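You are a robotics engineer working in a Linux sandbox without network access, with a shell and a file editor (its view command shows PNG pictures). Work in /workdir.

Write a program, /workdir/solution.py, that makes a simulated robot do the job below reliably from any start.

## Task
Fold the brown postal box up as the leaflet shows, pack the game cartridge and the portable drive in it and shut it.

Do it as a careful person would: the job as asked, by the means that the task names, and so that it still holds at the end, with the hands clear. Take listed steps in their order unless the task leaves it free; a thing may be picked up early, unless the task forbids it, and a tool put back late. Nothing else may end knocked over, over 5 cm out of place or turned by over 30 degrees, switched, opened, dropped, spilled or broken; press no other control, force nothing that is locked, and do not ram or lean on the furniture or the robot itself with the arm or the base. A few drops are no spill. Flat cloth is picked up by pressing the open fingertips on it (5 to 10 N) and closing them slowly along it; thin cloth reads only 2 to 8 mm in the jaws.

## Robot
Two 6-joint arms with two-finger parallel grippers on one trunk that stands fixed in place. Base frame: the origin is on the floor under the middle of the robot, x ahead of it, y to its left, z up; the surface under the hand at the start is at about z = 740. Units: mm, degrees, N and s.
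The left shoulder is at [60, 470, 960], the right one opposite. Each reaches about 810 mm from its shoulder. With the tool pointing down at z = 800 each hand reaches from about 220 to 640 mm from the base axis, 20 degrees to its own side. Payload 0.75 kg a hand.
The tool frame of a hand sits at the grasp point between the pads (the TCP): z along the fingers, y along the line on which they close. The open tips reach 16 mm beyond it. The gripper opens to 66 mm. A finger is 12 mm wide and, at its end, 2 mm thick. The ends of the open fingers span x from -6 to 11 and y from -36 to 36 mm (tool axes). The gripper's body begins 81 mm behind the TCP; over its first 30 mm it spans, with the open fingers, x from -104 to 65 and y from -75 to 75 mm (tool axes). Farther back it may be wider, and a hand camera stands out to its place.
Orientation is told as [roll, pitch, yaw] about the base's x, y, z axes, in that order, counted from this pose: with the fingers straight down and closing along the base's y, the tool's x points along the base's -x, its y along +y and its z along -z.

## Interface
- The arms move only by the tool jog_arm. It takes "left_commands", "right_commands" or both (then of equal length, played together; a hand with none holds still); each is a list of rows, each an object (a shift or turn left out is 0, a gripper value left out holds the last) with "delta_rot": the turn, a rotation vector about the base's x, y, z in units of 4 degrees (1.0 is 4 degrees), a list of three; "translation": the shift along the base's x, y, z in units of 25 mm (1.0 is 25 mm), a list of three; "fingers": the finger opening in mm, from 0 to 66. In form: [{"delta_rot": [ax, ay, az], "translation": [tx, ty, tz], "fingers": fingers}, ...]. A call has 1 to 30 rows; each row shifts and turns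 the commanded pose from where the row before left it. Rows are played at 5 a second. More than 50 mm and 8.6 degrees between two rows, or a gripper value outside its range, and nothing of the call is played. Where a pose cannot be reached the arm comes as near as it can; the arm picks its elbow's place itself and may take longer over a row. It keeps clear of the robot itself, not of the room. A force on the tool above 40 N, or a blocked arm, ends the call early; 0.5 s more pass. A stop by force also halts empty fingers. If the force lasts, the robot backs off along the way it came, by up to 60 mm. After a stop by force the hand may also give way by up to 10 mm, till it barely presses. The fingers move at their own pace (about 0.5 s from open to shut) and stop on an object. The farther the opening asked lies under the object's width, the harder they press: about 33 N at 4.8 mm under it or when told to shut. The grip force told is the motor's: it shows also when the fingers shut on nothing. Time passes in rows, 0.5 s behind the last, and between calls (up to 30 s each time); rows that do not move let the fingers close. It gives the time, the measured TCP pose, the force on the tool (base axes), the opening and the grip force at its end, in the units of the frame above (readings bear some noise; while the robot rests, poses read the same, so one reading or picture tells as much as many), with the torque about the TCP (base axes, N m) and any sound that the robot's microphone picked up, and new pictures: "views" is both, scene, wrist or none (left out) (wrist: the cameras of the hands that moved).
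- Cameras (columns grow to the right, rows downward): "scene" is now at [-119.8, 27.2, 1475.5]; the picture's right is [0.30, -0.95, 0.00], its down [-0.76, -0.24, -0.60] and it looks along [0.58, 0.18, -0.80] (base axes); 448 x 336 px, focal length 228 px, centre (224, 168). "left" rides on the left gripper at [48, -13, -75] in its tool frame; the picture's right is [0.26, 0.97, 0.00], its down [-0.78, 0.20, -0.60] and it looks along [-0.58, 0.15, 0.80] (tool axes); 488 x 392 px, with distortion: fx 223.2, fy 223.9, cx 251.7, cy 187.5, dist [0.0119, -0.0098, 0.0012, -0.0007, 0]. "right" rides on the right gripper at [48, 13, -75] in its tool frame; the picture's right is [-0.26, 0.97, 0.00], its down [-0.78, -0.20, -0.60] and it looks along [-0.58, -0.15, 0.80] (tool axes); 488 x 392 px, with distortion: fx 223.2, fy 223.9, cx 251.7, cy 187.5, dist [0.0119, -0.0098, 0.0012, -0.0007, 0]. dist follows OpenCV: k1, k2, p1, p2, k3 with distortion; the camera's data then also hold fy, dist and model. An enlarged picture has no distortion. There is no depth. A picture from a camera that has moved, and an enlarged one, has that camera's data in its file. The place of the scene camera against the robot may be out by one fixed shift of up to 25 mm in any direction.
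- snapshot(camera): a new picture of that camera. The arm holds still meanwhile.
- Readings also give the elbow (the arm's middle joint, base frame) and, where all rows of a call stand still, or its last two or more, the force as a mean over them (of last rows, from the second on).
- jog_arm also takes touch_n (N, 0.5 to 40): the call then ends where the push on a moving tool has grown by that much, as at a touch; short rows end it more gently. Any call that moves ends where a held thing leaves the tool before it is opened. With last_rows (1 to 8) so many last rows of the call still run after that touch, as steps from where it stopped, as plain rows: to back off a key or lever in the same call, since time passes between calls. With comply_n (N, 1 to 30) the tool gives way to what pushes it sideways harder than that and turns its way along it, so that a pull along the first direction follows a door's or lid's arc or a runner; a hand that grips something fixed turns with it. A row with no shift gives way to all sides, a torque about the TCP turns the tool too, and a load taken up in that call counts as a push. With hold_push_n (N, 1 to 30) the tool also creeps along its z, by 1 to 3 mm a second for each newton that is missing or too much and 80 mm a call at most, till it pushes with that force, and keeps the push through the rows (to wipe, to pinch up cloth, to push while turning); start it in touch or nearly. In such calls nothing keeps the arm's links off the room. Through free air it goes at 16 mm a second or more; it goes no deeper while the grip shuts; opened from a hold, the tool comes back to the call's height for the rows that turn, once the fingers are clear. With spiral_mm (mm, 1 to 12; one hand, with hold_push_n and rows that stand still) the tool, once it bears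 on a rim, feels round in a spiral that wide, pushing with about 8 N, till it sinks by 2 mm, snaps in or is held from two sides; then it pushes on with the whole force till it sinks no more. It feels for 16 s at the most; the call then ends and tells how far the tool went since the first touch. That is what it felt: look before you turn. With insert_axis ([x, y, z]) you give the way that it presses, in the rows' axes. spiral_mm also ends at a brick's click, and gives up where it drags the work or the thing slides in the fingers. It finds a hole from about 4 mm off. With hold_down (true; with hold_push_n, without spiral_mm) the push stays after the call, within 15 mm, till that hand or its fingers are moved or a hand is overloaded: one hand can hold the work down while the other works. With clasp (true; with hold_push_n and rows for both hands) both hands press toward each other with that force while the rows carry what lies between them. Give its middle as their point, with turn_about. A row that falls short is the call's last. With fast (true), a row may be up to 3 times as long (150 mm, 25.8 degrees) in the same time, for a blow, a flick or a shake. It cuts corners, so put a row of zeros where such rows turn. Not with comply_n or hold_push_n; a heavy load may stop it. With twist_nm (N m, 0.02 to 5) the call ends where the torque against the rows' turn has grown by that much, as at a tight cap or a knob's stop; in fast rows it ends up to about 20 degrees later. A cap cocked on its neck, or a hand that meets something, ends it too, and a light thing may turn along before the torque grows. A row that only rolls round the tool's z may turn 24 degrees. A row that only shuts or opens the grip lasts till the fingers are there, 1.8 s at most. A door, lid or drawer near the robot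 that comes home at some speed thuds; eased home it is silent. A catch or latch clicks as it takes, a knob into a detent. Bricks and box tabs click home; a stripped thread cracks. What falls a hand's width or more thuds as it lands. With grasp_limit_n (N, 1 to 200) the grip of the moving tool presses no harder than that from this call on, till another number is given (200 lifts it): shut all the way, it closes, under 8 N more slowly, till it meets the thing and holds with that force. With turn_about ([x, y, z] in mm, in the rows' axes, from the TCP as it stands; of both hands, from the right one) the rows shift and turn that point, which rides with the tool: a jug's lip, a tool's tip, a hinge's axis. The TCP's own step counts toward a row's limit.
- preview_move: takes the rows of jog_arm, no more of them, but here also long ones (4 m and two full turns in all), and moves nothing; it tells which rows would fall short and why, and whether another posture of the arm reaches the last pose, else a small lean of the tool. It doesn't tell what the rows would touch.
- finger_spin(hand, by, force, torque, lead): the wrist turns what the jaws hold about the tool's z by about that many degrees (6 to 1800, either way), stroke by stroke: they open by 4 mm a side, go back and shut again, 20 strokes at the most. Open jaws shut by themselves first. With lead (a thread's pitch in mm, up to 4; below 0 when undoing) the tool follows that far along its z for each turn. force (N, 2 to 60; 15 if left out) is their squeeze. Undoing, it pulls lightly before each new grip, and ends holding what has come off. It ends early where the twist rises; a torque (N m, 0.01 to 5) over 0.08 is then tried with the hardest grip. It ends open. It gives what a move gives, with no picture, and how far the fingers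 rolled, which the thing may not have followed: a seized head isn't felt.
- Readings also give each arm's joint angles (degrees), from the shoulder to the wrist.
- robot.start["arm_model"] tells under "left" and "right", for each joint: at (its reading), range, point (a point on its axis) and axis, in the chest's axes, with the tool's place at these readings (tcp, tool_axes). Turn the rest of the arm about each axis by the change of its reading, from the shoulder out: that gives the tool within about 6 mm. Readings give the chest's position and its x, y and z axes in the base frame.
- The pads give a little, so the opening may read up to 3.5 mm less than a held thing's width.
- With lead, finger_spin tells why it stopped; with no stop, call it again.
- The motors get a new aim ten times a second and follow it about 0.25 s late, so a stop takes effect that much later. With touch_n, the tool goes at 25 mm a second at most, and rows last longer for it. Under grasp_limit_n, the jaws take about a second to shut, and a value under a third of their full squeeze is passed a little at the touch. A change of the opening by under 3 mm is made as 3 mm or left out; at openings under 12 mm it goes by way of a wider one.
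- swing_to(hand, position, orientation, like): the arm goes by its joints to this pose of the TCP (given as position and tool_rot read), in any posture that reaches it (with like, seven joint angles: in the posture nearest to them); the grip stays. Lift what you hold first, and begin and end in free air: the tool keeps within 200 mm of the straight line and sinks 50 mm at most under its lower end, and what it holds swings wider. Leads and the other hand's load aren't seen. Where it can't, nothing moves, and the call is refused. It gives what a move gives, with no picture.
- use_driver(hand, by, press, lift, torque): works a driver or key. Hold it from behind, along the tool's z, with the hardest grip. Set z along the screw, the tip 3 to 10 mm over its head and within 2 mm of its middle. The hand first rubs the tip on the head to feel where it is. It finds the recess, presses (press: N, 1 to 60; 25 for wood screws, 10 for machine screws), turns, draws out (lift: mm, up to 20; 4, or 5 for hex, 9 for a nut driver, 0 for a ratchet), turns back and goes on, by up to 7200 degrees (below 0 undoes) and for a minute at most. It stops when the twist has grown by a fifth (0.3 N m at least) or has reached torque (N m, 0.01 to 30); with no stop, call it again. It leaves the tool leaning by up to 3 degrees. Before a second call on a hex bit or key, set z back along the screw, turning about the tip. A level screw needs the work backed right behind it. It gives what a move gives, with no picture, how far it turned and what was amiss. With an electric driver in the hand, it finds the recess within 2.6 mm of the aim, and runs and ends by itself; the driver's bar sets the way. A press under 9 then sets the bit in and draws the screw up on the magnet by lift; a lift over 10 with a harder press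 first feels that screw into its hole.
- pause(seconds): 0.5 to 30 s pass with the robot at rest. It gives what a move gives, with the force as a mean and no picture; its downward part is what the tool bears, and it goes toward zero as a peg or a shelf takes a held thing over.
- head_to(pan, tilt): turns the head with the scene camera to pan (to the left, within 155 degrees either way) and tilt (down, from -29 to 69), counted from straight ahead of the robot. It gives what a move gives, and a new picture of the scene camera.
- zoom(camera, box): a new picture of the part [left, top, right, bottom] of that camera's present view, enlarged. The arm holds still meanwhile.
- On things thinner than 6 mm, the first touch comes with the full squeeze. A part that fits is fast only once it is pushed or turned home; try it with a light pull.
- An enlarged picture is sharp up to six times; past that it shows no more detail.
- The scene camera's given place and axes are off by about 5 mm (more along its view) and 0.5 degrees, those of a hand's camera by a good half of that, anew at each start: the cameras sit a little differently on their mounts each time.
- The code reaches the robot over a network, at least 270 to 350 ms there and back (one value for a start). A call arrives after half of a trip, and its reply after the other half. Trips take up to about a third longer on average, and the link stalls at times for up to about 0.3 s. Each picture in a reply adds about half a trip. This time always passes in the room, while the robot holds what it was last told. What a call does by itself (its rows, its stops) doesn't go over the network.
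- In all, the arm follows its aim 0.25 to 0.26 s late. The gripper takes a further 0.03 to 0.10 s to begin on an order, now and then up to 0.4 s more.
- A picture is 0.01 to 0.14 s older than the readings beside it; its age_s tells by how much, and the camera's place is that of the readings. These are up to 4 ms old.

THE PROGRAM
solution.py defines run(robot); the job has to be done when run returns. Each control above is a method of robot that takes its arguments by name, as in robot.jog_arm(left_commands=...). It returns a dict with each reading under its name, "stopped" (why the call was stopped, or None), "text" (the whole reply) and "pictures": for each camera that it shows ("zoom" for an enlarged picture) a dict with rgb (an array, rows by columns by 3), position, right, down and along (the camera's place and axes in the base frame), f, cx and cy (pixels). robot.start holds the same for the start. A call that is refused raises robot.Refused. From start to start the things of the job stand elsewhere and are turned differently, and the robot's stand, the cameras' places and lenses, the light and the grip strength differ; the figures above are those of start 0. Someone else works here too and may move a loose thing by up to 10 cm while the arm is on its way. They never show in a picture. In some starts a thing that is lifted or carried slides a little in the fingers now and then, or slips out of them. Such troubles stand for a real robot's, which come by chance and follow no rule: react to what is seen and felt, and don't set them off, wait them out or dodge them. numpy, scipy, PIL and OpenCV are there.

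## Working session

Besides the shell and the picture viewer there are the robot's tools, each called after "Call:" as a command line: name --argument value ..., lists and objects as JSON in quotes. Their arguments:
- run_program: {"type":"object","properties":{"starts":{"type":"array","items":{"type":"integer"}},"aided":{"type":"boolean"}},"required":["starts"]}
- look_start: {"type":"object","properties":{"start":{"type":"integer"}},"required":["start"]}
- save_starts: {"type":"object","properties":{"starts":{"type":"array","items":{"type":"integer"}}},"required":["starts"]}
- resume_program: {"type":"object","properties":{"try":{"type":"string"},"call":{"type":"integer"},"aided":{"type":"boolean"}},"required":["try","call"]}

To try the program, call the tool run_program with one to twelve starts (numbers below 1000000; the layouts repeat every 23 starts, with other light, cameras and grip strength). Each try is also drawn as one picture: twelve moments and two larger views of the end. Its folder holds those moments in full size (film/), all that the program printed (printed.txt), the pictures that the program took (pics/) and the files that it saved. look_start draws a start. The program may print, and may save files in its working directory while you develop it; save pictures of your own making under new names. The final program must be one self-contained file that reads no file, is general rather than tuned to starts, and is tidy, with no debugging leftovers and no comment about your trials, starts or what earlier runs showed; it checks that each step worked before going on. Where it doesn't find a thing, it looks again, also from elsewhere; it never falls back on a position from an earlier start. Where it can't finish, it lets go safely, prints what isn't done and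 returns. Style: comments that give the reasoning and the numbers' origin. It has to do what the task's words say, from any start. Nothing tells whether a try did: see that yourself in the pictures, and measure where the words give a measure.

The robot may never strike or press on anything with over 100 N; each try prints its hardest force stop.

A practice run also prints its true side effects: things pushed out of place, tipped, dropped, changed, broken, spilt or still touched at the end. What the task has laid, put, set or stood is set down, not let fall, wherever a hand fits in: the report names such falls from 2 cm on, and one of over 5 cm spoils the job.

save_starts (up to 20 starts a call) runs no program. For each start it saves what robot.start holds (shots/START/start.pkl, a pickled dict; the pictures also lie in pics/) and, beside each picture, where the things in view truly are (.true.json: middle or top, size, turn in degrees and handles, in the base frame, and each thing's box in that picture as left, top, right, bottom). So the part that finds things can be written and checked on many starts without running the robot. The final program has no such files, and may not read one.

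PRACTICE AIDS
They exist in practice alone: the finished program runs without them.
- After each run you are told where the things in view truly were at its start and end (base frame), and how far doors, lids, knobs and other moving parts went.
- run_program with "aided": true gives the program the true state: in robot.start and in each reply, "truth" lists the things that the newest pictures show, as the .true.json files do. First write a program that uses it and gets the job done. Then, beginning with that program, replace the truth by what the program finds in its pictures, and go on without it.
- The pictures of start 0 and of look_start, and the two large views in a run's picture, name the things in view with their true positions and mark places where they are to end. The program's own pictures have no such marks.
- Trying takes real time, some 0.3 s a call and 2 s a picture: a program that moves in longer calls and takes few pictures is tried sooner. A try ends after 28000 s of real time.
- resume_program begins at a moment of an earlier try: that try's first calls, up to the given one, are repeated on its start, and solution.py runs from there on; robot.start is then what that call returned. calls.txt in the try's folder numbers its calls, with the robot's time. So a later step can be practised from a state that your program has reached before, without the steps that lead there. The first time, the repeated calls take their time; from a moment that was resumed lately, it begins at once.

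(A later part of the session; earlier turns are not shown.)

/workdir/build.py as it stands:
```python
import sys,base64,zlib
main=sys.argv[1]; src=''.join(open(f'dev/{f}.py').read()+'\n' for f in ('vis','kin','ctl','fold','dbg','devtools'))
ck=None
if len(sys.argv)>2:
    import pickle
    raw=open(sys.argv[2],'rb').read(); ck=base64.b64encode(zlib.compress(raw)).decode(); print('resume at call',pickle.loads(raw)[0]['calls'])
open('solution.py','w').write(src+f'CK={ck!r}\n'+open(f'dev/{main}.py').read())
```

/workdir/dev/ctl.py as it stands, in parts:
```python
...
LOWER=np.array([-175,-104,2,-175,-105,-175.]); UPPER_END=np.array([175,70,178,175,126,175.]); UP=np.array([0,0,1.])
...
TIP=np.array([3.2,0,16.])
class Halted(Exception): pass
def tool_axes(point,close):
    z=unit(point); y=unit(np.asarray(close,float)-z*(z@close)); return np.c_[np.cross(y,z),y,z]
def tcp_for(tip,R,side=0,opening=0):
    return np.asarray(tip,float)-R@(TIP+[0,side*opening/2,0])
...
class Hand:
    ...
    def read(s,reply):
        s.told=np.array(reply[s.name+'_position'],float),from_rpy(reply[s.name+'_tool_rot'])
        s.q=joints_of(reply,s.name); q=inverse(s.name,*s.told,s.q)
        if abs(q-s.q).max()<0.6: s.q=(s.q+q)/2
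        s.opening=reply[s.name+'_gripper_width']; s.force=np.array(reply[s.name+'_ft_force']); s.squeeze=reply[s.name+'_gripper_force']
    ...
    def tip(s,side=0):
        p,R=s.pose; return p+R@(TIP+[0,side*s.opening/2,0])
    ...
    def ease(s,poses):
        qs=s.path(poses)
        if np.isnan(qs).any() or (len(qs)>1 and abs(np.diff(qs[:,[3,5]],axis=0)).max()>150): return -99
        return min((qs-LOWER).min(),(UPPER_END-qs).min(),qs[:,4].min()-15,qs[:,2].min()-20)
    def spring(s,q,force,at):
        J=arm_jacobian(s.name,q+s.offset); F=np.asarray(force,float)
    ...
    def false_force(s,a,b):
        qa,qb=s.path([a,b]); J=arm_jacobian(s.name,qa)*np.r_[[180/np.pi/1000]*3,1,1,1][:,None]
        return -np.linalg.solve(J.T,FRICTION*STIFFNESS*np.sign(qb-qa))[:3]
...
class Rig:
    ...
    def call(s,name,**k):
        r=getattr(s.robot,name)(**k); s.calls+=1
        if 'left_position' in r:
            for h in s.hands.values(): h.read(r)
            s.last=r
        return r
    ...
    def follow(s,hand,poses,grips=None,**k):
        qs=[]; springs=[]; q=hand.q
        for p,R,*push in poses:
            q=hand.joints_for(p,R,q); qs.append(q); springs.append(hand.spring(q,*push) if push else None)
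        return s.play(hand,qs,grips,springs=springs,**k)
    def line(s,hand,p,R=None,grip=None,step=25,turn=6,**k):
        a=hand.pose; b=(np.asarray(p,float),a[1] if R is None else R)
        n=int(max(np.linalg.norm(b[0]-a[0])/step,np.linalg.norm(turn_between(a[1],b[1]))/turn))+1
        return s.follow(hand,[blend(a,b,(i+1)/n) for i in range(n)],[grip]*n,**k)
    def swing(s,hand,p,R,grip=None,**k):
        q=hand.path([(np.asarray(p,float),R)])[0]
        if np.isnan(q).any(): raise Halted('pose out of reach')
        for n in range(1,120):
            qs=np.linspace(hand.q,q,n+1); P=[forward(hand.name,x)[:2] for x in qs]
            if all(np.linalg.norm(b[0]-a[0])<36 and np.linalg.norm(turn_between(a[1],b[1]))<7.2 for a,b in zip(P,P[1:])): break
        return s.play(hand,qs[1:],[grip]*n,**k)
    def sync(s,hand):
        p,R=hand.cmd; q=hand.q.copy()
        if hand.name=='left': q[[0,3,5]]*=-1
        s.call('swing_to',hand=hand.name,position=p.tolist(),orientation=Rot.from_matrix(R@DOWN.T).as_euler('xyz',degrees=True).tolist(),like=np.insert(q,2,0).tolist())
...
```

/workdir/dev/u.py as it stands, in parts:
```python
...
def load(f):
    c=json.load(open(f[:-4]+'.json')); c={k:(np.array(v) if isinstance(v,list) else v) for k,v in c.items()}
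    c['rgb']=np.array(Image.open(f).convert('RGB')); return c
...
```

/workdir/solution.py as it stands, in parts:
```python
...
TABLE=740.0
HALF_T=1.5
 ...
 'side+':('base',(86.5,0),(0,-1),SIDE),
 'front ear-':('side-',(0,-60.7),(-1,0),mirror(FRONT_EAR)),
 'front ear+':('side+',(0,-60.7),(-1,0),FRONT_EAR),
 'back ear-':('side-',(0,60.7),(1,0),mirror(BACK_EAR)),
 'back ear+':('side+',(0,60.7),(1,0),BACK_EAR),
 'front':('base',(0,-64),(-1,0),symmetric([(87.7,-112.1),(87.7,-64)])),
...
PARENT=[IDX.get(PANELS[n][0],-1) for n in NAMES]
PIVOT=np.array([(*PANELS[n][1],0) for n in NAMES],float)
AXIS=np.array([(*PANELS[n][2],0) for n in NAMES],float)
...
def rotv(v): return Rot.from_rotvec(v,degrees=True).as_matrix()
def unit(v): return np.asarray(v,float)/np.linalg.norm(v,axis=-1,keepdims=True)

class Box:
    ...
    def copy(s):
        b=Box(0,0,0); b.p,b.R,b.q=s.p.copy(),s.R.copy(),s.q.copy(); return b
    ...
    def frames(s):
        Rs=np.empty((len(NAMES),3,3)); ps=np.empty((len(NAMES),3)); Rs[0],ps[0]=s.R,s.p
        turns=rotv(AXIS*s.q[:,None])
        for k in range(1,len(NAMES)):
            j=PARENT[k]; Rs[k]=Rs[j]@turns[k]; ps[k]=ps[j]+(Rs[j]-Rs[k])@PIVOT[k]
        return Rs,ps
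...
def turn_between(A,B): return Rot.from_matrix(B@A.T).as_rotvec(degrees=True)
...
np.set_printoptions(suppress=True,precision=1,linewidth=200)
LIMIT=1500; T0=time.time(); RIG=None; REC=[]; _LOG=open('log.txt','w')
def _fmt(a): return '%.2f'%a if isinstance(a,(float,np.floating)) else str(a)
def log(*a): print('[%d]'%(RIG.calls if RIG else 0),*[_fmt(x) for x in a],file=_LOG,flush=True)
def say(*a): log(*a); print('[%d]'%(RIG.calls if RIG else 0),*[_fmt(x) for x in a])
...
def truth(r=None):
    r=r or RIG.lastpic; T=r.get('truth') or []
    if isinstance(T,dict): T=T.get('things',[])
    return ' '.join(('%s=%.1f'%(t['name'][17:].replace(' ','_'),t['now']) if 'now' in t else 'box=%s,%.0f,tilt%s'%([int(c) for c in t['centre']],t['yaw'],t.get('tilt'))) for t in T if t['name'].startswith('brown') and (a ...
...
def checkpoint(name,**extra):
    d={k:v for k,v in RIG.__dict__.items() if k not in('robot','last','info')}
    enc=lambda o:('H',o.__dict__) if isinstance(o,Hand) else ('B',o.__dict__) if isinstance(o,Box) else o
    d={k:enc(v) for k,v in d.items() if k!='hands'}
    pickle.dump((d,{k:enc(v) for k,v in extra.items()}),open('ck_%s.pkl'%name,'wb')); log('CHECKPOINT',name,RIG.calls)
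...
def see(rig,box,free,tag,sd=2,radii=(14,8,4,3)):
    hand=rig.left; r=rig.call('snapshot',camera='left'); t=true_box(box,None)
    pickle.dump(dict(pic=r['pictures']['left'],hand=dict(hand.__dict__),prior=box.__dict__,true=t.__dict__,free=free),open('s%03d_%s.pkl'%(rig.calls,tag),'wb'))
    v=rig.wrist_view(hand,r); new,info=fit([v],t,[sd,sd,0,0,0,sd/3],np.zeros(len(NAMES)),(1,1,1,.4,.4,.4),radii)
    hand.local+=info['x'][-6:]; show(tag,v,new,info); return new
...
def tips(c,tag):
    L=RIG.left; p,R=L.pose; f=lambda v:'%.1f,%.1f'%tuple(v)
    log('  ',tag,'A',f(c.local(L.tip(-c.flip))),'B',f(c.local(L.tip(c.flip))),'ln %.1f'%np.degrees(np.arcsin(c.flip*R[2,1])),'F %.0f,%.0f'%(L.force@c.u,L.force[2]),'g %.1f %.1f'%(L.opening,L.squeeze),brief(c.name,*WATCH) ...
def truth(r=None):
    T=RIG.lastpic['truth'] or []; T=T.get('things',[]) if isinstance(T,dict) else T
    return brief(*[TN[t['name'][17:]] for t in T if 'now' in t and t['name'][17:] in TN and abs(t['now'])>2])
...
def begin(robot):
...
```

```bash
cd /workdir; cp dev/fold.py dev/fold_045.py; python3 - <<'E'
s=open('dev/ctl.py').read()
s=s.replace("""        return min((qs-LOWER).min(),(UPPER_END-qs).min(),qs[:,4].min()-15,qs[:,2].min()-20)
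""","""        body=np.concatenate([BODY@R.T+p for p,R,*_ in poses]); x,y,z=body.T
        room=min((z-TABLE).min(),np.maximum(x-205,z-855).min(),(615-y).min())
        return min((qs-LOWER).min(),(UPPER_END-qs).min(),qs[:,4].min()-15,qs[:,2].min()-20,room)
""").replace("class Halted","BODY=np.array([(x,y,z) for x in (-104,65) for y in (-75,75) for z in (-81,-111)],float)\nclass Halted")
open('dev/ctl.py','w').write(s)
E
cat > dev/fold.py <<'E'
def sind(a): return np.sin(np.radians(a))
def cosd(a): return np.cos(np.radians(a))
def wrap(a): return (a+180)%360-180
FLOOR=2.5
# crease: place along it, the panel and point of the free edge, how far inside the anchor finger may stand, last gap
FOLDS={'side-':(0,'side-',(-134.6,0),20,9),'side+':(0,'side+',(134.6,0),20,9),
       'top':(0,'inner',(0,-163.4),43,4),'front':(0,'top',(0,-119.1),20,36),
       'wing-':(185,'wing-',(-121.7,185),24,8),'wing+':(185,'wing+',(121.7,185),24,8),'flap':(0,'flap',(0,269.4),24,8)}
class Crease:
    """Hand poses across a flat-lying crease: u runs outward over the panel, z up from the table."""
    def __init__(s,box,name,flip=1,tilt=0):
        Rs,ps=box.frames(); k=IDX[name]; j=PARENT[k]; along,panel,point,s.most,s.end_gap=FOLDS[name]
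        s.name,s.flip,s.tilt=name,flip,tilt
        a=Rs[j]@AXIS[k]; s.a=unit(a*[1,1,0]); s.u=np.cross(UP,s.a)
        s.o=Rs[j]@(PIVOT[k]+abs(AXIS[k])*along)+ps[j]; s.o[2]=TABLE
        s.edge=s.local(box.at(panel,(*point,-HALF_T))); mid=s.local(box.at(panel,(*point,0)))-[0,HALF_T]
        s.length=np.linalg.norm(mid); s.angle=np.degrees(np.arctan2(mid[1],mid[0]))
    def at(s,box): return Crease(box,s.name,s.flip,s.tilt)
    def pose(s,u,z,lean,opening,press=None,inward=0,share=0):
        c=s.u*cosd(lean)+UP*sind(lean); R=tool_axes(rotv(c*s.tilt)@(s.u*sind(lean)-UP*cosd(lean)),c*s.flip)
        low=-4.75*np.sign(R[2,0])*min(1,abs(s.tilt)/3); foot=s.o+s.u*(u-2.8)+UP*z
        p=foot-R@(TIP+[low,-s.flip*(opening/2+2.8),0])
        return (p,R) if press is None else (p,R,-UP*press-s.u*inward,foot+c*opening*share)
    def local(s,P): return np.array([(P-s.o)@s.u,P[2]-TABLE])
def best_crease(hand,box,name,u0,last_lean,fussy):
    options=[Crease(box,name,f,t) for f in (1,-1) for t in (0,-12,12,-22,22)]
    ease=[hand.ease([c.pose(u0,FLOOR,a,g) for a,g in zip(np.linspace(-3.5,last_lean,4),(66,60,55,45))]+[c.pose(u0,60,0,66)]) for c in options]
    k=int(np.argmax([min(e,12)-abs(c.tilt)*fussy-(50 if e<0 else 0) for c,e in zip(options,ease)])); return options[k],ease[k]
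def travel(rig,p,R,grip,height=850):
    L=rig.left; here,now=L.pose
    if np.linalg.norm(here-p)>70 or np.linalg.norm(turn_between(now,R))>40:
        if here[2]<height-5: rig.line(L,[*here[:2],height])
        rig.swing(L,[*p[:2],max(height,p[2])],R,grip=grip,grasp_limit_n=200); rig.sync(L)
    rig.line(L,p,R,grip=grip,step=18,grasp_limit_n=200)
def let_go(rig,c,u0,lean,height):
    L=rig.left; gs=np.linspace(L.opening,66,int((66-L.opening)/7)+3)[1:]
    rig.follow(L,[c.pose(u0,FLOOR,lean,g,6) for g in gs]+[c.pose(u0,4+height*t,lean*(1-t*t),66) for t in np.linspace(0.1,1,10)],list(gs)+[66]*10,learn=False,grasp_limit_n=200)
SQ=[11]
def prise(rig,box,name):
    L=rig.left; length=Crease(box,name).length; reach=min(21,63-length); level=-3.5 if name!='front' else -2; N=17
    flat=Crease(box,name).edge[1]<3.5
    c,ease=best_crease(L,box,name,-reach,45,0.6 if flat else 0.25); last=45
    if flat and c.tilt:
        c2,ease2=best_crease(L,box,name,-reach,28,0.6)
        if abs(c2.tilt)<abs(c.tilt): c,ease,last=c2,ease2,28
    log(name,'flip',c.flip,'tilt',c.tilt,'ease',ease,'last',last)
    if ease<0: raise Halted('out of reach')
    high=75 if name=='front' else 30+c.edge[1]; u0=-reach
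    travel(rig,*c.pose(u0,high,level,66),66); box=see(rig,box,{name:5},'above'); c=c.at(box)
    if name=='front': u0=max(c.local(box.at('inner',(0,-163.4,-HALF_T)))[0]-4,c.edge[0]+1)+2-66
    elif not flat: u0=c.edge[0]+3-66 if length>45 else u0
    for z in (17,9): rig.line(L,*c.pose(u0,z,level,66),step=5)
    rig.follow(L,[c.pose(u0,z,level,66,f,0,0.55) for z,f in ((5,0),(FLOOR,0),(FLOOR,3),(FLOOR,N/2),(FLOOR,N-3))],learn=False)
    u0=c.local(L.tip(-c.flip))[0]; span=c.edge[0]-u0
    rig.follow(L,[c.pose(u0,FLOOR,level,span,N-3,0,0.55)]*4,[0]*4,learn=False,grasp_limit_n=8); tips(c,'close')
    a=level; held=True; out=[]
    for top,n,S in ((2,5,9),(12,8,SQ[0]),(28,8,SQ[0]),(45,6,8)):
        if top>last: break
        u0=np.clip(c.local(L.tip(-c.flip))[0],u0,-3) if a<3 else u0; g=L.opening
        def gap(x): return np.sqrt(length**2-(u0*sind(x))**2)-u0*cosd(x)-2*x/45
        leans=np.linspace(a,top,n+1)[1:]; ff=L.false_force(c.pose(u0,FLOOR,top-1,g),c.pose(u0,FLOOR,top,g))[2]
        rig.follow(L,[c.pose(u0,FLOOR,x,g+gap(x)-gap(a),np.clip(N-ff/2,13,19),1,np.interp(x,[-3.5,-1],[0.55,0])) for x in leans],[0]*n,learn=False,grasp_limit_n=S); tips(c,'lift')
        a=top; held=L.opening>length-6; out.append('%.1f/%.1f'%(L.opening,L.squeeze))
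        if not held: break
    if held: rig.call('pause',seconds=3)
    let_go(rig,c,u0,a,high+10); box[name]=(0.64*1.2*a-8 if held else 3)
    box=see(rig,box,{name:10},'prised'); log('RES',name,'S',SQ[0],'tilt',c.tilt,'HELD' if held else 'LOST',a,' '.join(out),'rest %.1f'%c.at(box).angle)
    return box
def fold_over(rig,box,name,hold=8):
    L=rig.left; c=Crease(box,name); u0=max(c.edge[0]+3-66,-c.most)
    c,ease=best_crease(L,box,name,u0,45,0.25); log(name,'over flip',c.flip,'tilt',c.tilt,'ease',ease)
    if ease<0: raise Halted('out of reach')
    high=80 if name=='front' else c.edge[1]+12; top=c.pose(u0,high,0,66)
    if np.linalg.norm(turn_between(L.pose[1],top[1]))>8 or np.linalg.norm(L.pose[0]-top[0])>35:
        travel(rig,*top,66); box=see(rig,box,{name:5},'again'); c=c.at(box); u0=max(c.edge[0]+3-66,-c.most)
    for z in (high,8): rig.line(L,*c.pose(u0,z,0,66),step=8)
    rig.follow(L,[c.pose(u0,z,0,66,f) for z,f in ((5,0),(FLOOR,0),(FLOOR,3),(FLOOR,6),(FLOOR,10))],learn=False); tips(c,'press')
    u0=c.local(L.tip(-c.flip))[0]; g=min(c.edge[0]-u0-0.0875*c.edge[1],64); mid=max(38,c.end_gap+6)
    rig.follow(L,[c.pose(u0,FLOOR,0,g,10)]*3,[g-4]*3,learn=False,grasp_limit_n=7)
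    leans=np.linspace(0,45,11)[1:]; gs=g-(g-mid)*(leans/45)**1.4
    rig.follow(L,[c.pose(u0,FLOOR,a,g,10,1) for a,g in zip(leans,gs)],gs-3*(1-leans/45),learn=False,views='wrist'); tips(c,'lean')
    gs=np.linspace(mid,c.end_gap,int((mid-c.end_gap)/4)+2)[1:]
    rig.follow(L,[c.pose(u0,FLOOR,45,max(g,c.end_gap+4),10,1) for g in gs],gs,learn=False,views='wrist'); tips(c,'shut')
    rig.call('pause',seconds=hold); let_go(rig,c,u0,45,75 if name in('front','top') else 55); box[name]=80
    return see(rig,box,{name:10},'folded')
def raise_panel(rig,box,name):
    for _ in range(5):
        if Crease(box,name).angle>19: break
        box=prise(rig,box,name)
    else: raise Halted('not lifted')
    return fold_over(rig,box,name)
def wall_pose(box,name,flip,z=27):
    c=Crease(box,name); R=tool_axes(-UP,c.u*flip)
    return tcp_for(c.o+UP*z+c.u*3,R),R
def moved(box,goal,t):
    b=box.copy(); mid=np.array([0,50,0.]); b.R=rotv([0,0,t*wrap(goal.yaw-box.yaw)])@box.R
    b.p=(1-t)*(box.p+box.R@mid)+t*(goal.p+goal.R@mid)-b.R@mid; return b
def drag(rig,box,goal):
    L=rig.left
    for _ in range(3):
        if np.linalg.norm((box.p-goal.p)[:2])<22 and abs(wrap(box.yaw-goal.yaw))<9: break
        options=[(n,f,e) for n in ('side-','side+') if box[n]>65 for f in (1,-1) for e in (1,0.6)]
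        score=[min(L.ease([wall_pose(moved(box,goal,t),n,f) for t in np.linspace(0,e,7)]),10)+5*e for n,f,e in options]
        name,flip,end=options[int(np.argmax(score))]; log('drag',name,flip,end,max(score))
        travel(rig,*wall_pose(box,name,flip,75),36); box=see(rig,box,{name:5},'wall')
        for z in (52,27): rig.line(L,*wall_pose(box,name,flip,z),step=9)
        rig.follow(L,[wall_pose(box,name,flip)]*3,[0]*3,grasp_limit_n=25)
        n=int(max(np.linalg.norm(box.p-goal.p)/10,abs(wrap(box.yaw-goal.yaw))/3.5)*end)+3
        new=moved(box,goal,end)
        rig.follow(L,[wall_pose(moved(box,goal,t),name,flip,31) for t in np.linspace(0,end,n)]+[wall_pose(new,name,flip,z) for z in (29,27)],learn=False)
        rig.follow(L,[wall_pose(new,name,flip,z) for z in (27,27,27,40,58,75)],[36]*6,grasp_limit_n=200)
        box=see(rig,new,{name:5},'dragged')
    return box
def ear_pose(box,name,angle,flip,depth=11,radius=34):
    b=box.copy(); b[name]=angle; Rs,ps=b.frames(); k=IDX[name]; sx=1 if name[-1]=='+' else -1; sy=np.sign(PIVOT[k][1])
    R=tool_axes(-sx*Rs[k][:,0],flip*Rs[k][:,2])
    return tcp_for(Rs[k]@[sx*(132.6-depth),sy*(60.7+radius),0]+ps[k],R),R
def fold_ear(rig,box,name,over=150):
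    L=rig.left; t=box[name]
    ease,flip=max((L.ease([ear_pose(box,name,a,f) for a in np.linspace(t,over,6)]),f) for f in (1,-1)); log(name,'flip',flip,ease)
    if ease<0: raise Halted('out of reach')
    travel(rig,*ear_pose(box,name,t,flip,-40),30); box=see(rig,box,{name:5},'ear'); t=box[name]
    for d in (-8,11): rig.line(L,*ear_pose(box,name,t,flip,d),step=8)
    rig.follow(L,[ear_pose(box,name,t,flip)]*3,[0]*3,grasp_limit_n=15)
    rig.follow(L,[ear_pose(box,name,a,flip) for a in np.linspace(t,over,25)[1:]],learn=False)
    rig.call('pause',seconds=7)
    rig.follow(L,[ear_pose(box,name,a,flip) for a in np.linspace(over,92,10)[1:]],learn=False)
    rig.follow(L,[ear_pose(box,name,92,flip,d) for d in (11,11,11,0,-15,-30,-45)],[24]*7,grasp_limit_n=200); box[name]=80
    return see(rig,box,{name:10},'eared')
def roll_front(rig,box):
    L=rig.left
    def pose(c,u,z,g): return c.pose(u,z,0,g)
    ease,flip=max((L.ease([pose(Crease(box,'front',f),-20,z,50) for z in (90,15)]),f) for f in (1,-1)); c=Crease(box,'front',flip)
    travel(rig,*pose(c,-15,95,56),56); box=see(rig,box,{'front':5,'top':5,'inner':5},'roll'); c=c.at(box)
    spot=c.local(box.at('inner',(0,-119.1-35,-HALF_T))); log('spot',spot)
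    rig.line(L,*pose(c,spot[0],spot[1]+6,56),step=8)
    way=[(spot[0],spot[1]+6,56),(-17,48,56),(-23,37,54),(-23,30,40),(-19,23,28),(-13,16,16)]
    for a,b in zip(way,way[1:]):
        P=np.linspace(a,b,5)[1:]; rig.follow(L,[pose(c,*x) for x in P],P[:,2],learn=False,views='wrist'); tips(c,'roll'); log('   ',truth())
    rig.follow(L,[pose(c,-8.5,14,10)]*4,[0]*4,learn=False,views='wrist',grasp_limit_n=25); tips(c,'squeeze'); log('   ',truth())
    rig.follow(L,[pose(c,-8.5-(g-10)/2,z,g) for g,z in ((20,14),(30,14),(30,14),(30,30),(30,55),(30,80))],[20,30,30,30,30,30],grasp_limit_n=200)
    return see(rig,box,{'front':5,'top':5,'inner':5},'rolled')
E
cat > dev/p1.py <<'E'
LIMIT=1100
WORK=(410,325,-42)
def run(robot):
    rig,ex=begin(robot); box=ex['box']; L=rig.left; goal=Box(*WORK); SQ[0]={408:9,459:11,434:13}.get(int(round(box.p[0])),11)
    try:
        names=sorted(('side-','side+'),key=lambda n:-(lambda c,e:min(e,12)-abs(c.tilt)*0.6)(*best_crease(L,box,n,-15,45,0.6)))
        for name in names:
            box=drag(rig,raise_panel(rig,box,name),goal)
        checkpoint('sides',box=box)
        for name in ('front ear-','back ear-','back ear+','front ear+'): box=fold_ear(rig,box,name)
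        box=drag(rig,box,goal); checkpoint('ears',box=box)
        box=raise_panel(rig,box,'top'); box=fold_over(rig,box,'top'); checkpoint('vee',box=box)
        box=raise_panel(rig,box,'front'); checkpoint('front',box=box)
        box=roll_front(rig,box); checkpoint('rolled',box=box)
    except Halted as e: say('HALT',e)
E
python3 build.py p1; python3 - <<'E'
import re
src=open('/workdir/solution.py').read().replace("open('log.txt','w')","open('/tmp/log.txt','w')"); g={}; exec(src,g); globals().update(g)
import pickle
st=pickle.load(open('/workdir/shots/0/start.pkl','rb')); L=Hand('left',st)
for W in ((410,325,-42),(400,320,-42),(400,300,-42),(410,325,-30),(400,325,-50),(390,330,-35)):
    b=Box(*W); o=[]
    for n in FOLDS:
        c,e=best_crease(L,b,n,-15,45,0.6); c2,e2=best_crease(L,b,n,-15,28,0.6); o.append('%s %d/%.0f %d/%.0f'%(n,c.tilt,e,c2.tilt,e2))
    b['side-']=b['side+']=83
    for n in ('front ear-','back ear-','back ear+','front ear+'): o.append('%.0f'%max(L.ease([ear_pose(b,n,a,f) for a in np.linspace(0,150,6)]) for f in (1,-1)))
    print(W,*o,sep=' | ')
E
```

```text
(410, 325, -42) | side- 0/7 0/7 | side+ -12/13 -12/13 | top 0/17 0/17 | front 0/20 0/20 | wing- -22/3 -22/3 | wing+ 0/12 0/13 | flap 12/13 12/13 | 8 | 14 | 25 | 33
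(400, 320, -42) | side- 0/6 0/6 | side+ -12/11 -12/11 | top 0/7 0/7 | front 0/20 0/20 | wing- -12/3 -12/3 | wing+ 0/14 0/12 | flap 0/8 0/8 | 7 | 14 | 26 | 33
(400, 300, -42) | side- 0/6 0/6 | side+ -12/10 -12/10 | top 0/7 0/7 | front 0/21 0/21 | wing- 0/9 0/9 | wing+ 0/13 0/14 | flap 0/21 0/21 | 8 | 14 | 25 | 31
(410, 325, -30) | side- 0/5 0/5 | side+ -12/6 -12/6 | top 0/24 0/23 | front 0/23 0/23 | wing- -12/0 -12/0 | wing+ 0/7 0/9 | flap 22/-8 22/-8 | 8 | 12 | 26 | 30
(400, 325, -50) | side- 0/7 0/7 | side+ -12/16 -12/16 | top -12/4 -22/16 | front 0/17 0/17 | wing- -12/3 -12/3 | wing+ 0/11 0/11 | flap 0/17 0/17 | 7 | 15 | 26 | 36
(390, 330, -35) | side- 12/7 12/7 | side+ -12/7 -12/7 | top 0/12 0/12 | front 0/20 0/20 | wing- -22/3 -22/3 | wing+ 0/10 0/10 | flap 22/0 22/0 | 7 | 11 | 29 | 34
```

```bash
cd /workdir; sed -i 's/^WORK=.*/WORK=(405,305,-43)/' dev/p1.py; python3 build.py p1
```

```text
(no output)
```

Call:
run_program --starts '[0,2,4,8]' --aided true

```text
start 0: the program ran to its end; ended at 204 s after 103 calls; force stops 0; side effects: none; picture: runs/048_start0/film.png
truly, at the start (base frame, mm): brown postal box middle [408.0, 292.0, 741.0], turned -29.0 degrees; game cartridge middle [351.0, 13.0, 748.0], turned 175.0 degrees; brown postal box inside top [409.0, 293.0, 743.0], turned -29.0 degrees; portable drive middle [458.0, 53.0, 748.0], turned 136.0 degrees; new stick module middle [439.0, -820.0, 775.0], turned -89.0 degrees; gamepad faceplate middle [445.0, -840.0, 776.0], turned -90.0 degrees; brown postal box back wall middle [451.0, 369.0, 741.0], turned to -0.0 degrees (shut 90.0, open 0.0); brown postal box left side middle [311.0, 345.0, 741.0], turned to -0.0 degrees (shut 90.0, open 0.0); modular gamepad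 shell middle [428.0, -840.0, 761.0], turned -90.0 degrees; brown postal box left back ear middle [353.0, 422.0, 741.0], turned to 0.0 degrees (shut 90.0, open 0.0); right stick module middle [439.0, -860.0, 775.0], turned -91.0 degrees; brown postal box front wall middle [366.0, 214.0, 741.0], turned to -0.0 degrees (shut 90.0, open 0.0); brown postal box lid middle [490.0, 442.0, 741.0], turned to -0.0 degrees (shut 90.0, open 0.0); brown postal box right side middle [505.0, 239.0, 741.0], turned to -0.0 degrees (shut 90.0, open 0.0); brown postal box right back ear middle [547.0, 316.0, 741.0], turned to 0.0 degrees (shut 90.0, open 0.0); brown postal box left lid wing middle [404.0, 492.0, 741.0], turned to 0.0 degrees (shut 90.0, open 0.0)
truly, at the end (base frame, mm): brown postal box middle [401.0, 322.0, 741.0], turned -37.0 degrees; game cartridge middle [351.0, 13.0, 748.0], turned 175.0 degrees; brown postal box inside top [402.0, 324.0, 743.0], turned -37.0 degrees; portable drive middle [458.0, 53.0, 748.0], turned 136.0 degrees; brown postal box right side middle [489.0, 255.0, 742.0], turned to 1.0 degrees (shut 90.0, open 0.0); brown postal box right front ear middle [435.0, 184.0, 742.0], turned to 0.3 degrees (shut 90.0, open 0.0); brown postal box right back ear middle [542.0, 325.0, 742.0], turned to 0.2 degrees (shut 90.0, open 0.0); brown postal box front wall middle [348.0, 252.0, 742.0], turned to 0.1 degrees (shut 90.0, open 0.0); brown postal box back wall middle [455.0, 393.0, 742.0], turned to 0.0 degrees (shut 90.0, open 0.0); brown postal box wall top middle [331.0, 230.0, 742.0], turned to -0.0 degrees (shut 90.0, open 0.0); brown postal box right lid wing middle [586.0, 400.0, 742.0], turned to 0.4 degrees (shut 90.0, open 0.0); brown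 postal box inner wall middle [315.0, 209.0, 742.0], turned to -0.0 degrees (shut 90.0, open 0.0); brown postal box left side middle [330.0, 377.0, 765.0], turned to 81.9 degrees (shut 90.0, open 0.0); brown postal box lid middle [505.0, 459.0, 742.0], turned to -0.0 degrees (shut 90.0, open 0.0); brown postal box left back ear middle [382.0, 447.0, 765.0], turned to -1.2 degrees (shut 90.0, open 0.0); brown postal box left lid wing middle [427.0, 521.0, 742.0], turned to 0.1 degrees (shut 90.0, open 0.0)
truly, parts that move: brown postal box back wall turns from 90 (shut) to 0 (open) degrees: -0 at the start, -0 to 0.2 on the way, 0 at the end; brown postal box left side turns from 90 (shut) to 0 (open) degrees: -0 at the start, -0 to 141.3 on the way, 81.9 at the end; brown postal box left back ear turns from 90 (shut) to 0 (open) degrees: 0 at the start, -14.1 to 0 on the way, -1.2 at the end; brown postal box front wall turns from 90 (shut) to 0 (open) degrees: -0 at the start, -0 to 0.2 on the way, 0.1 at the end; brown postal box lid turns from 90 (shut) to 0 (open) degrees: -0 at the start, -0.1 to 0.2 on the way, -0 at the end; brown postal box right side turns from 90 (shut) to 0 (open) degrees: -0 at the start, -0 to 3.9 on the way, 1 at the end; brown postal box right back ear turns from 90 (shut) to 0 (open) degrees: 0 at the start, 0 to 0.3 on the way, 0.2 at the end; brown postal box left lid wing turns from 90 (shut) to 0 (open) degrees: 0 at the start, 0 to 0.1 on the way, 0.1 at the end
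[103] HALT not lifted

start 2: the program ran to its end; ended at 251 s after 114 calls; force stops 0; side effects: none; picture: runs/048_start2/film.png
truly, at the start (base frame, mm): brown postal box middle [459.0, 327.0, 741.0], turned 29.0 degrees; game cartridge middle [341.0, 6.0, 748.0], turned -138.0 degrees; brown postal box inside top [458.0, 328.0, 743.0], turned 29.0 degrees; portable drive middle [514.0, 60.0, 748.0], turned -163.0 degrees; video plug middle [430.0, -102.0, 745.0], turned -90.0 degrees; video lead middle [310.0, -130.0, 743.0]; brown postal box back wall middle [416.0, 404.0, 741.0], turned to -0.0 degrees (shut 90.0, open 0.0); video plug middle [430.0, -158.0, 745.0], turned -90.0 degrees; brown postal box lid middle [376.0, 476.0, 741.0], turned to -0.0 degrees (shut 90.0, open 0.0); brown postal box right back ear middle [513.0, 457.0, 741.0], turned to 0.0 degrees (shut 90.0, open 0.0); brown postal box left back ear middle [320.0, 350.0, 741.0], turned to 0.0 degrees (shut 90.0, open 0.0); brown postal box right lid wing middle [461.0, 527.0, 741.0], turned to 0.0 degrees (shut 90.0, open 0.0); brown postal box left lid wing middle [287.0, 430.0, 741.0], turned to 0.0 degrees (shut 90.0, open 0.0); brown postal box right side middle [556.0, 381.0, 741.0], turned to -0.0 degrees (shut 90.0, open 0.0); brown postal box left side middle [362.0, 273.0, 741.0], turned to -0.0 degrees (shut 90.0, open 0.0); brown postal box left front ear middle [406.0, 194.0, 741.0], turned to -0.0 degrees (shut 90.0, open 0.0)
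truly, at the end (base frame, mm): brown postal box middle [378.0, 309.0, 742.0], turned -54.0 degrees; game cartridge middle [341.0, 6.0, 748.0], turned -138.0 degrees; brown postal box inside top [380.0, 310.0, 743.0], turned -54.0 degrees; portable drive middle [514.0, 60.0, 748.0], turned -163.0 degrees; brown postal box left back ear middle [395.0, 401.0, 769.0], turned to 75.0 degrees (shut 90.0, open 0.0); brown postal box left side middle [325.0, 381.0, 766.0], turned to 82.2 degrees (shut 90.0, open 0.0); brown postal box back wall middle [449.0, 361.0, 742.0], turned to -0.3 degrees (shut 90.0, open 0.0); brown postal box left front ear middle [291.0, 320.0, 769.0], turned to 84.7 degrees (shut 90.0, open 0.0); brown postal box left lid wing middle [459.0, 493.0, 742.0], turned to 0.2 degrees (shut 90.0, open 0.0); brown postal box lid middle [516.0, 411.0, 742.0], turned to 0.2 degrees (shut 90.0, open 0.0); brown postal box right back ear middle [510.0, 278.0, 759.0], turned to 0.1 degrees (shut 90.0, open 0.0); brown postal box front wall middle [307.0, 257.0, 742.0], turned to 1.0 degrees (shut 90.0, open 0.0); brown postal box right side middle [440.0, 226.0, 759.0], turned to 46.6 degrees (shut 90.0, open 0.0); brown postal box wall top middle [285.0, 240.0, 742.0], turned to 0.1 degrees (shut 90.0, open 0.0); brown postal box lid flap middle [579.0, 457.0, 742.0], turned to -0.0 degrees (shut 90.0, open 0.0); brown postal box right lid wing middle [578.0, 332.0, 742.0], turned to 0.3 degrees (shut 90.0, open 0.0)
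truly, parts that move: brown postal box back wall turns from 90 (shut) to 0 (open) degrees: -0 at the start, -0.9 to 0.4 on the way, -0.3 at the end; brown postal box lid turns from 90 (shut) to 0 (open) degrees: -0 at the start, -0.2 to 0.3 on the way, 0.2 at the end; brown postal box right back ear turns from 90 (shut) to 0 (open) degrees: 0 at the start, 0 to 0.2 on the way, 0.1 at the end; brown postal box left back ear turns from 90 (shut) to 0 (open) degrees: 0 at the start, -8.4 to 133.4 on the way, 75 at the end; brown postal box right lid wing turns from 90 (shut) to 0 (open) degrees: 0 at the start, 0 to 0.3 on the way, 0.3 at the end; brown postal box left lid wing turns from 90 (shut) to 0 (open) degrees: 0 at the start, 0 to 0.2 on the way, 0.2 at the end; brown postal box right side turns from 90 (shut) to 0 (open) degrees: -0 at the start, -0 to 82.1 on the way, 46.6 at the end; brown postal box left side turns from 90 (shut) to 0 (open) degrees: -0 at the start, -0 to 138.6 on the way, 82.2 at the end
[114] HALT out of reach

start 4: the program ran to its end; ended at 62 s after 31 calls; force stops 1, the hardest at 40 N; side effects: parcel left side is still touched; picture: runs/048_start4/film.png
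truly, at the start (base frame, mm): brown postal box middle [434.0, 273.0, 741.0], turned -91.0 degrees; game cartridge middle [367.0, 1.0, 748.0], turned -152.0 degrees; brown postal box inside top [436.0, 273.0, 743.0], turned -91.0 degrees; portable drive middle [508.0, 20.0, 748.0], turned 12.0 degrees; left lock ring middle [439.0, -820.0, 774.0], turned -90.0 degrees; new stick module middle [440.0, -820.0, 775.0], turned -89.0 degrees; gamepad faceplate middle [445.0, -840.0, 776.0], turned -90.0 degrees; brown postal box front wall middle [346.0, 275.0, 741.0], turned to -0.0 degrees (shut 90.0, open 0.0); brown postal box wall top middle [318.0, 275.0, 741.0], turned to -0.0 degrees (shut 90.0, open 0.0); brown postal box inner wall middle [291.0, 275.0, 741.0], turned to 0.0 degrees (shut 90.0, open 0.0); modular gamepad shell middle [429.0, -840.0, 761.0], turned -90.0 degrees; brown postal box left front ear middle [345.0, 385.0, 741.0], turned to -0.0 degrees (shut 90.0, open 0.0); right lock ring middle [439.0, -860.0, 774.0], turned -90.0 degrees; right stick module middle [439.0, -860.0, 775.0], turned -91.0 degrees; brown postal box left side middle [435.0, 384.0, 741.0], turned to -0.0 degrees (shut 90.0, open 0.0); brown postal box right front ear middle [342.0, 164.0, 741.0], turned to -0.0 degrees (shut 90.0, open 0.0)
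truly, at the end (base frame, mm): brown postal box middle [442.0, 256.0, 741.0], turned -85.0 degrees; game cartridge middle [367.0, 1.0, 748.0], turned -152.0 degrees; brown postal box inside top [444.0, 256.0, 743.0], turned -85.0 degrees; portable drive middle [508.0, 20.0, 748.0], turned 12.0 degrees; brown postal box left side middle [434.0, 357.0, 761.0], turned to 53.4 degrees (shut 90.0, open 0.0); brown postal box left back ear middle [521.0, 363.0, 761.0], turned to 0.0 degrees (shut 90.0, open 0.0); brown postal box left front ear middle [344.0, 349.0, 761.0], turned to -0.0 degrees (shut 90.0, open 0.0); brown postal box back wall middle [530.0, 263.0, 742.0], turned to 0.0 degrees (shut 90.0, open 0.0); brown postal box front wall middle [354.0, 249.0, 742.0], turned to 0.1 degrees (shut 90.0, open 0.0); brown postal box wall top middle [327.0, 247.0, 742.0], turned to -0.0 degrees (shut 90.0, open 0.0); brown postal box left lid wing middle [608.0, 369.0, 742.0], turned to 0.0 degrees (shut 90.0, open 0.0); brown postal box inner wall middle [300.0, 245.0, 742.0], turned to -0.0 degrees (shut 90.0, open 0.0); brown postal box lid middle [613.0, 270.0, 742.0], turned to -0.0 degrees (shut 90.0, open 0.0); brown postal box right side middle [451.0, 146.0, 742.0], turned to 0.1 degrees (shut 90.0, open 0.0); brown postal box right back ear middle [538.0, 153.0, 742.0], turned to 0.1 degrees (shut 90.0, open 0.0); brown postal box right front ear middle [361.0, 139.0, 742.0], turned to -0.0 degrees (shut 90.0, open 0.0)
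truly, parts that move: brown postal box front wall turns from 90 (shut) to 0 (open) degrees: -0 at the start, -0 to 0.2 on the way, 0.1 at the end; brown postal box wall top turns from 90 (shut) to 0 (open) degrees: -0 at the start, -0 to -0 on the way, -0 at the end; brown postal box inner wall turns from 90 (shut) to 0 (open) degrees: 0 at the start, 0 to 0 on the way, -0 at the end; brown postal box left front ear turns from 90 (shut) to 0 (open) degrees: -0 at the start, -0 to -0 on the way, -0 at the end; brown postal box left side turns from 90 (shut) to 0 (open) degrees: -0 at the start, -0 to 76.2 on the way, 53.4 at the end; brown postal box right front ear turns from 90 (shut) to 0 (open) degrees: -0 at the start, -0 to -0 on the way, -0 at the end; brown postal box right side turns from 90 (shut) to 0 (open) degrees: -0 at the start, -0 to 0.1 on the way, 0.1 at the end; brown postal box back wall turns from 90 (shut) to 0 (open) degrees: -0 at the start, -0 to 0.1 on the way, 0 at the end
[31] HALT stopped in row 7 (left hand): the force on the tool passed its limit at 40 N (the readings are from after the stop); the commanded pose is now the measured one

start 8: the program ran to its end; ended at 299 s after 137 calls; force stops 0; side effects: none; picture: runs/048_start8/film.png
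truly, at the start (base frame, mm): brown postal box middle [362.0, 318.0, 741.0], turned -62.0 degrees; game cartridge middle [253.0, 44.0, 748.0], turned -129.0 degrees; brown postal box inside top [363.0, 319.0, 743.0], turned -62.0 degrees; portable drive middle [388.0, 60.0, 748.0], turned -163.0 degrees; brown postal box right front ear middle [335.0, 178.0, 741.0], turned to -0.0 degrees (shut 90.0, open 0.0); video lead middle [310.0, -130.0, 743.0]; brown postal box left back ear middle [386.0, 457.0, 741.0], turned to 0.0 degrees (shut 90.0, open 0.0); brown postal box left side middle [309.0, 416.0, 741.0], turned to 0.0 degrees (shut 90.0, open 0.0); video plug middle [430.0, -102.0, 745.0], turned -90.0 degrees; brown postal box inner wall middle [236.0, 251.0, 741.0], turned to -0.0 degrees (shut 90.0, open 0.0); brown postal box wall top middle [260.0, 263.0, 741.0], turned to -0.0 degrees (shut 90.0, open 0.0); brown postal box right side middle [414.0, 221.0, 741.0], turned to 0.0 degrees (shut 90.0, open 0.0); brown postal box front wall middle [284.0, 276.0, 741.0], turned to -0.0 degrees (shut 90.0, open 0.0); brown postal box left lid wing middle [468.0, 488.0, 741.0], turned to 0.0 degrees (shut 90.0, open 0.0); brown postal box left front ear middle [230.0, 373.0, 741.0], turned to -0.0 degrees (shut 90.0, open 0.0); brown postal box back wall middle [439.0, 360.0, 741.0], turned to -0.0 degrees (shut 90.0, open 0.0)
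truly, at the end (base frame, mm): brown postal box middle [386.0, 318.0, 742.0], turned -42.0 degrees; game cartridge middle [253.0, 44.0, 748.0], turned -129.0 degrees; brown postal box inside top [387.0, 320.0, 743.0], turned -42.0 degrees; portable drive middle [388.0, 60.0, 748.0], turned -163.0 degrees; brown postal box left back ear middle [381.0, 409.0, 769.0], turned to 82.2 degrees (shut 90.0, open 0.0); brown postal box left side middle [319.0, 378.0, 765.0], turned to 81.7 degrees (shut 90.0, open 0.0); brown postal box back wall middle [445.0, 384.0, 742.0], turned to -0.2 degrees (shut 90.0, open 0.0); brown postal box left front ear middle [297.0, 311.0, 769.0], turned to 81.5 degrees (shut 90.0, open 0.0); brown postal box left lid wing middle [428.0, 515.0, 742.0], turned to 0.3 degrees (shut 90.0, open 0.0); brown postal box lid middle [500.0, 446.0, 742.0], turned to 0.2 degrees (shut 90.0, open 0.0); brown postal box right back ear middle [519.0, 316.0, 761.0], turned to 0.2 degrees (shut 90.0, open 0.0); brown postal box front wall middle [327.0, 253.0, 742.0], turned to 1.0 degrees (shut 90.0, open 0.0); brown postal box right side middle [461.0, 251.0, 761.0], turned to 52.9 degrees (shut 90.0, open 0.0); brown postal box wall top middle [309.0, 232.0, 742.0], turned to 0.1 degrees (shut 90.0, open 0.0); brown postal box lid flap middle [552.0, 505.0, 742.0], turned to 0.0 degrees (shut 90.0, open 0.0); brown postal box right lid wing middle [576.0, 382.0, 742.0], turned to 0.4 degrees (shut 90.0, open 0.0)
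truly, parts that move: brown postal box right front ear turns from 90 (shut) to 0 (open) degrees: -0 at the start, -0 to 0.6 on the way, 0.4 at the end; brown postal box left back ear turns from 90 (shut) to 0 (open) degrees: 0 at the start, -9.1 to 140.5 on the way, 82.2 at the end; brown postal box left side turns from 90 (shut) to 0 (open) degrees: 0 at the start, 0 to 138.9 on the way, 81.7 at the end; brown postal box inner wall turns from 90 (shut) to 0 (open) degrees: -0 at the start, -0 to -0 on the way, 0 at the end; brown postal box wall top turns from 90 (shut) to 0 (open) degrees: -0 at the start, -0 to 0.1 on the way, 0.1 at the end; brown postal box right side turns from 90 (shut) to 0 (open) degrees: 0 at the start, 0 to 92.4 on the way, 52.9 at the end; brown postal box front wall turns from 90 (shut) to 0 (open) degrees: -0 at the start, -0 to 1.2 on the way, 1 at the end; brown postal box left lid wing turns from 90 (shut) to 0 (open) degrees: 0 at the start, 0 to 0.3 on the way, 0.3 at the end
[137] HALT out of reach
```

```bash
cd /workdir; for d in runs/048*; do echo $d; grep -E "RES|HALT|CHECK|drag|SOUND|roll|squeeze|    \(|folded|eared" $d/log.txt | sed -E 's/see ([a-z]+) .*\| T/\1/' | cut -c1-190; done
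```

```text
runs/048_start0
[9] CHECKPOINT cal 9
[25] RES side- S 9 tilt 0 HELD 45 55.4/6.6 54.7/8.2 53.1/8.3 50.9/6.0 rest 27.3
[39] folded (412,291,741,-29,t0) side-=83.1 
[39] drag side- 1 1 15
[50] dragged (404,312,741,-40,t0) side-=83.1 
[63] RES side+ S 9 tilt -12 LOST 12 56.3/5.6 18.2/0.3 rest 1.2
[73] RES side+ S 9 tilt -12 LOST 12 53.8/0.0 18.6/1.5 rest 0.9
[83] RES side+ S 9 tilt -12 LOST 12 47.7/2.8 0.0/16.1 rest 0.7
[93] RES side+ S 9 tilt -12 LOST 12 59.8/6.4 29.8/1.5 rest 1.0
[103] RES side+ S 9 tilt -12 LOST 12 59.8/6.4 33.3/1.4 rest 1.0
[103] HALT not lifted
runs/048_start2
[9] CHECKPOINT cal 9
[25] RES side- S 11 tilt 0 HELD 45 51.0/7.5 50.5/9.6 49.3/9.5 48.1/8.0 rest 23.6
[34] folded (462,324,741,26,t0) side-=82.0 
[34] drag side- 1 1 15
[42] dragged (403,306,742,-43,t0) side-=82.1 
[56] RES side+ S 11 tilt -12 LOST 28 54.5/7.2 53.6/9.4 14.2/1.0 rest 4.7
[69] RES side+ S 11 tilt -12 HELD 45 55.4/7.2 53.6/10.0 44.4/10.1 44.4/8.4 rest 25.1
[78] folded (398,329,742,-50,t0) side+=46.9 side-=81.2 
[78] drag side- 1 1 15
[89] dragged (409,305,742,-43,t0) side-=82.1 side+=46.7 
[89] CHECKPOINT sides 89
[102] eared (409,317,741,-37,t0) front ear-=84.9 side-=82.3 side+=46.6 
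[114] eared (378,309,742,-54,t0) back ear-=75.0 side-=82.2 front ear-=84.7 side+=46.6 
[114] HALT out of reach
runs/048_start4
[9] CHECKPOINT cal 9
[25] RES side- S 13 tilt 0 HELD 45 51.9/5.6 48.1/11.0 45.5/11.9 45.1/8.0 rest 20.7
[31] HALT stopped in row 7 (left hand): the force on the tool passed its limit at 40 N (the readings are from after the stop); the commanded pose is now the measured one
runs/048_start8
[9] CHECKPOINT cal 9
[23] RES side- S 11 tilt 0 LOST 28 52.9/7.4 52.3/9.5 28.7/0.7 rest 8.6
[36] RES side- S 11 tilt 12 HELD 45 52.7/7.2 52.0/9.5 49.3/9.6 47.5/7.5 rest 32.0
[45] folded (361,317,742,-63,t0) side-=82.2 
[45] drag side- 1 1 15
[53] dragged (402,308,742,-43,t0) side-=82.3 
[67] RES side+ S 11 tilt -12 LOST 28 55.3/7.8 54.6/8.6 0.0/0.5 rest 2.3
[79] RES side+ S 11 tilt -12 LOST 45 56.5/8.3 55.8/9.5 43.7/0.1 0.0/0.1 rest 11.4
[92] RES side+ S 11 tilt -12 HELD 45 56.9/6.7 51.4/9.0 44.8/10.3 44.0/8.7 rest 30.2
[101] folded (392,343,741,-53,t0) side+=53.3 side-=81.3 
[101] drag side- 1 1 15
[112] dragged (402,306,742,-43,t0) side-=82.3 side+=53.0 
[112] CHECKPOINT sides 112
[125] eared (401,326,742,-32,t0) front ear-=81.5 side-=81.9 side+=52.9 
[137] eared (386,318,742,-42,t0) back ear-=82.2 side-=81.7 front ear-=81.5 side+=52.9 
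[137] HALT out of reach
```

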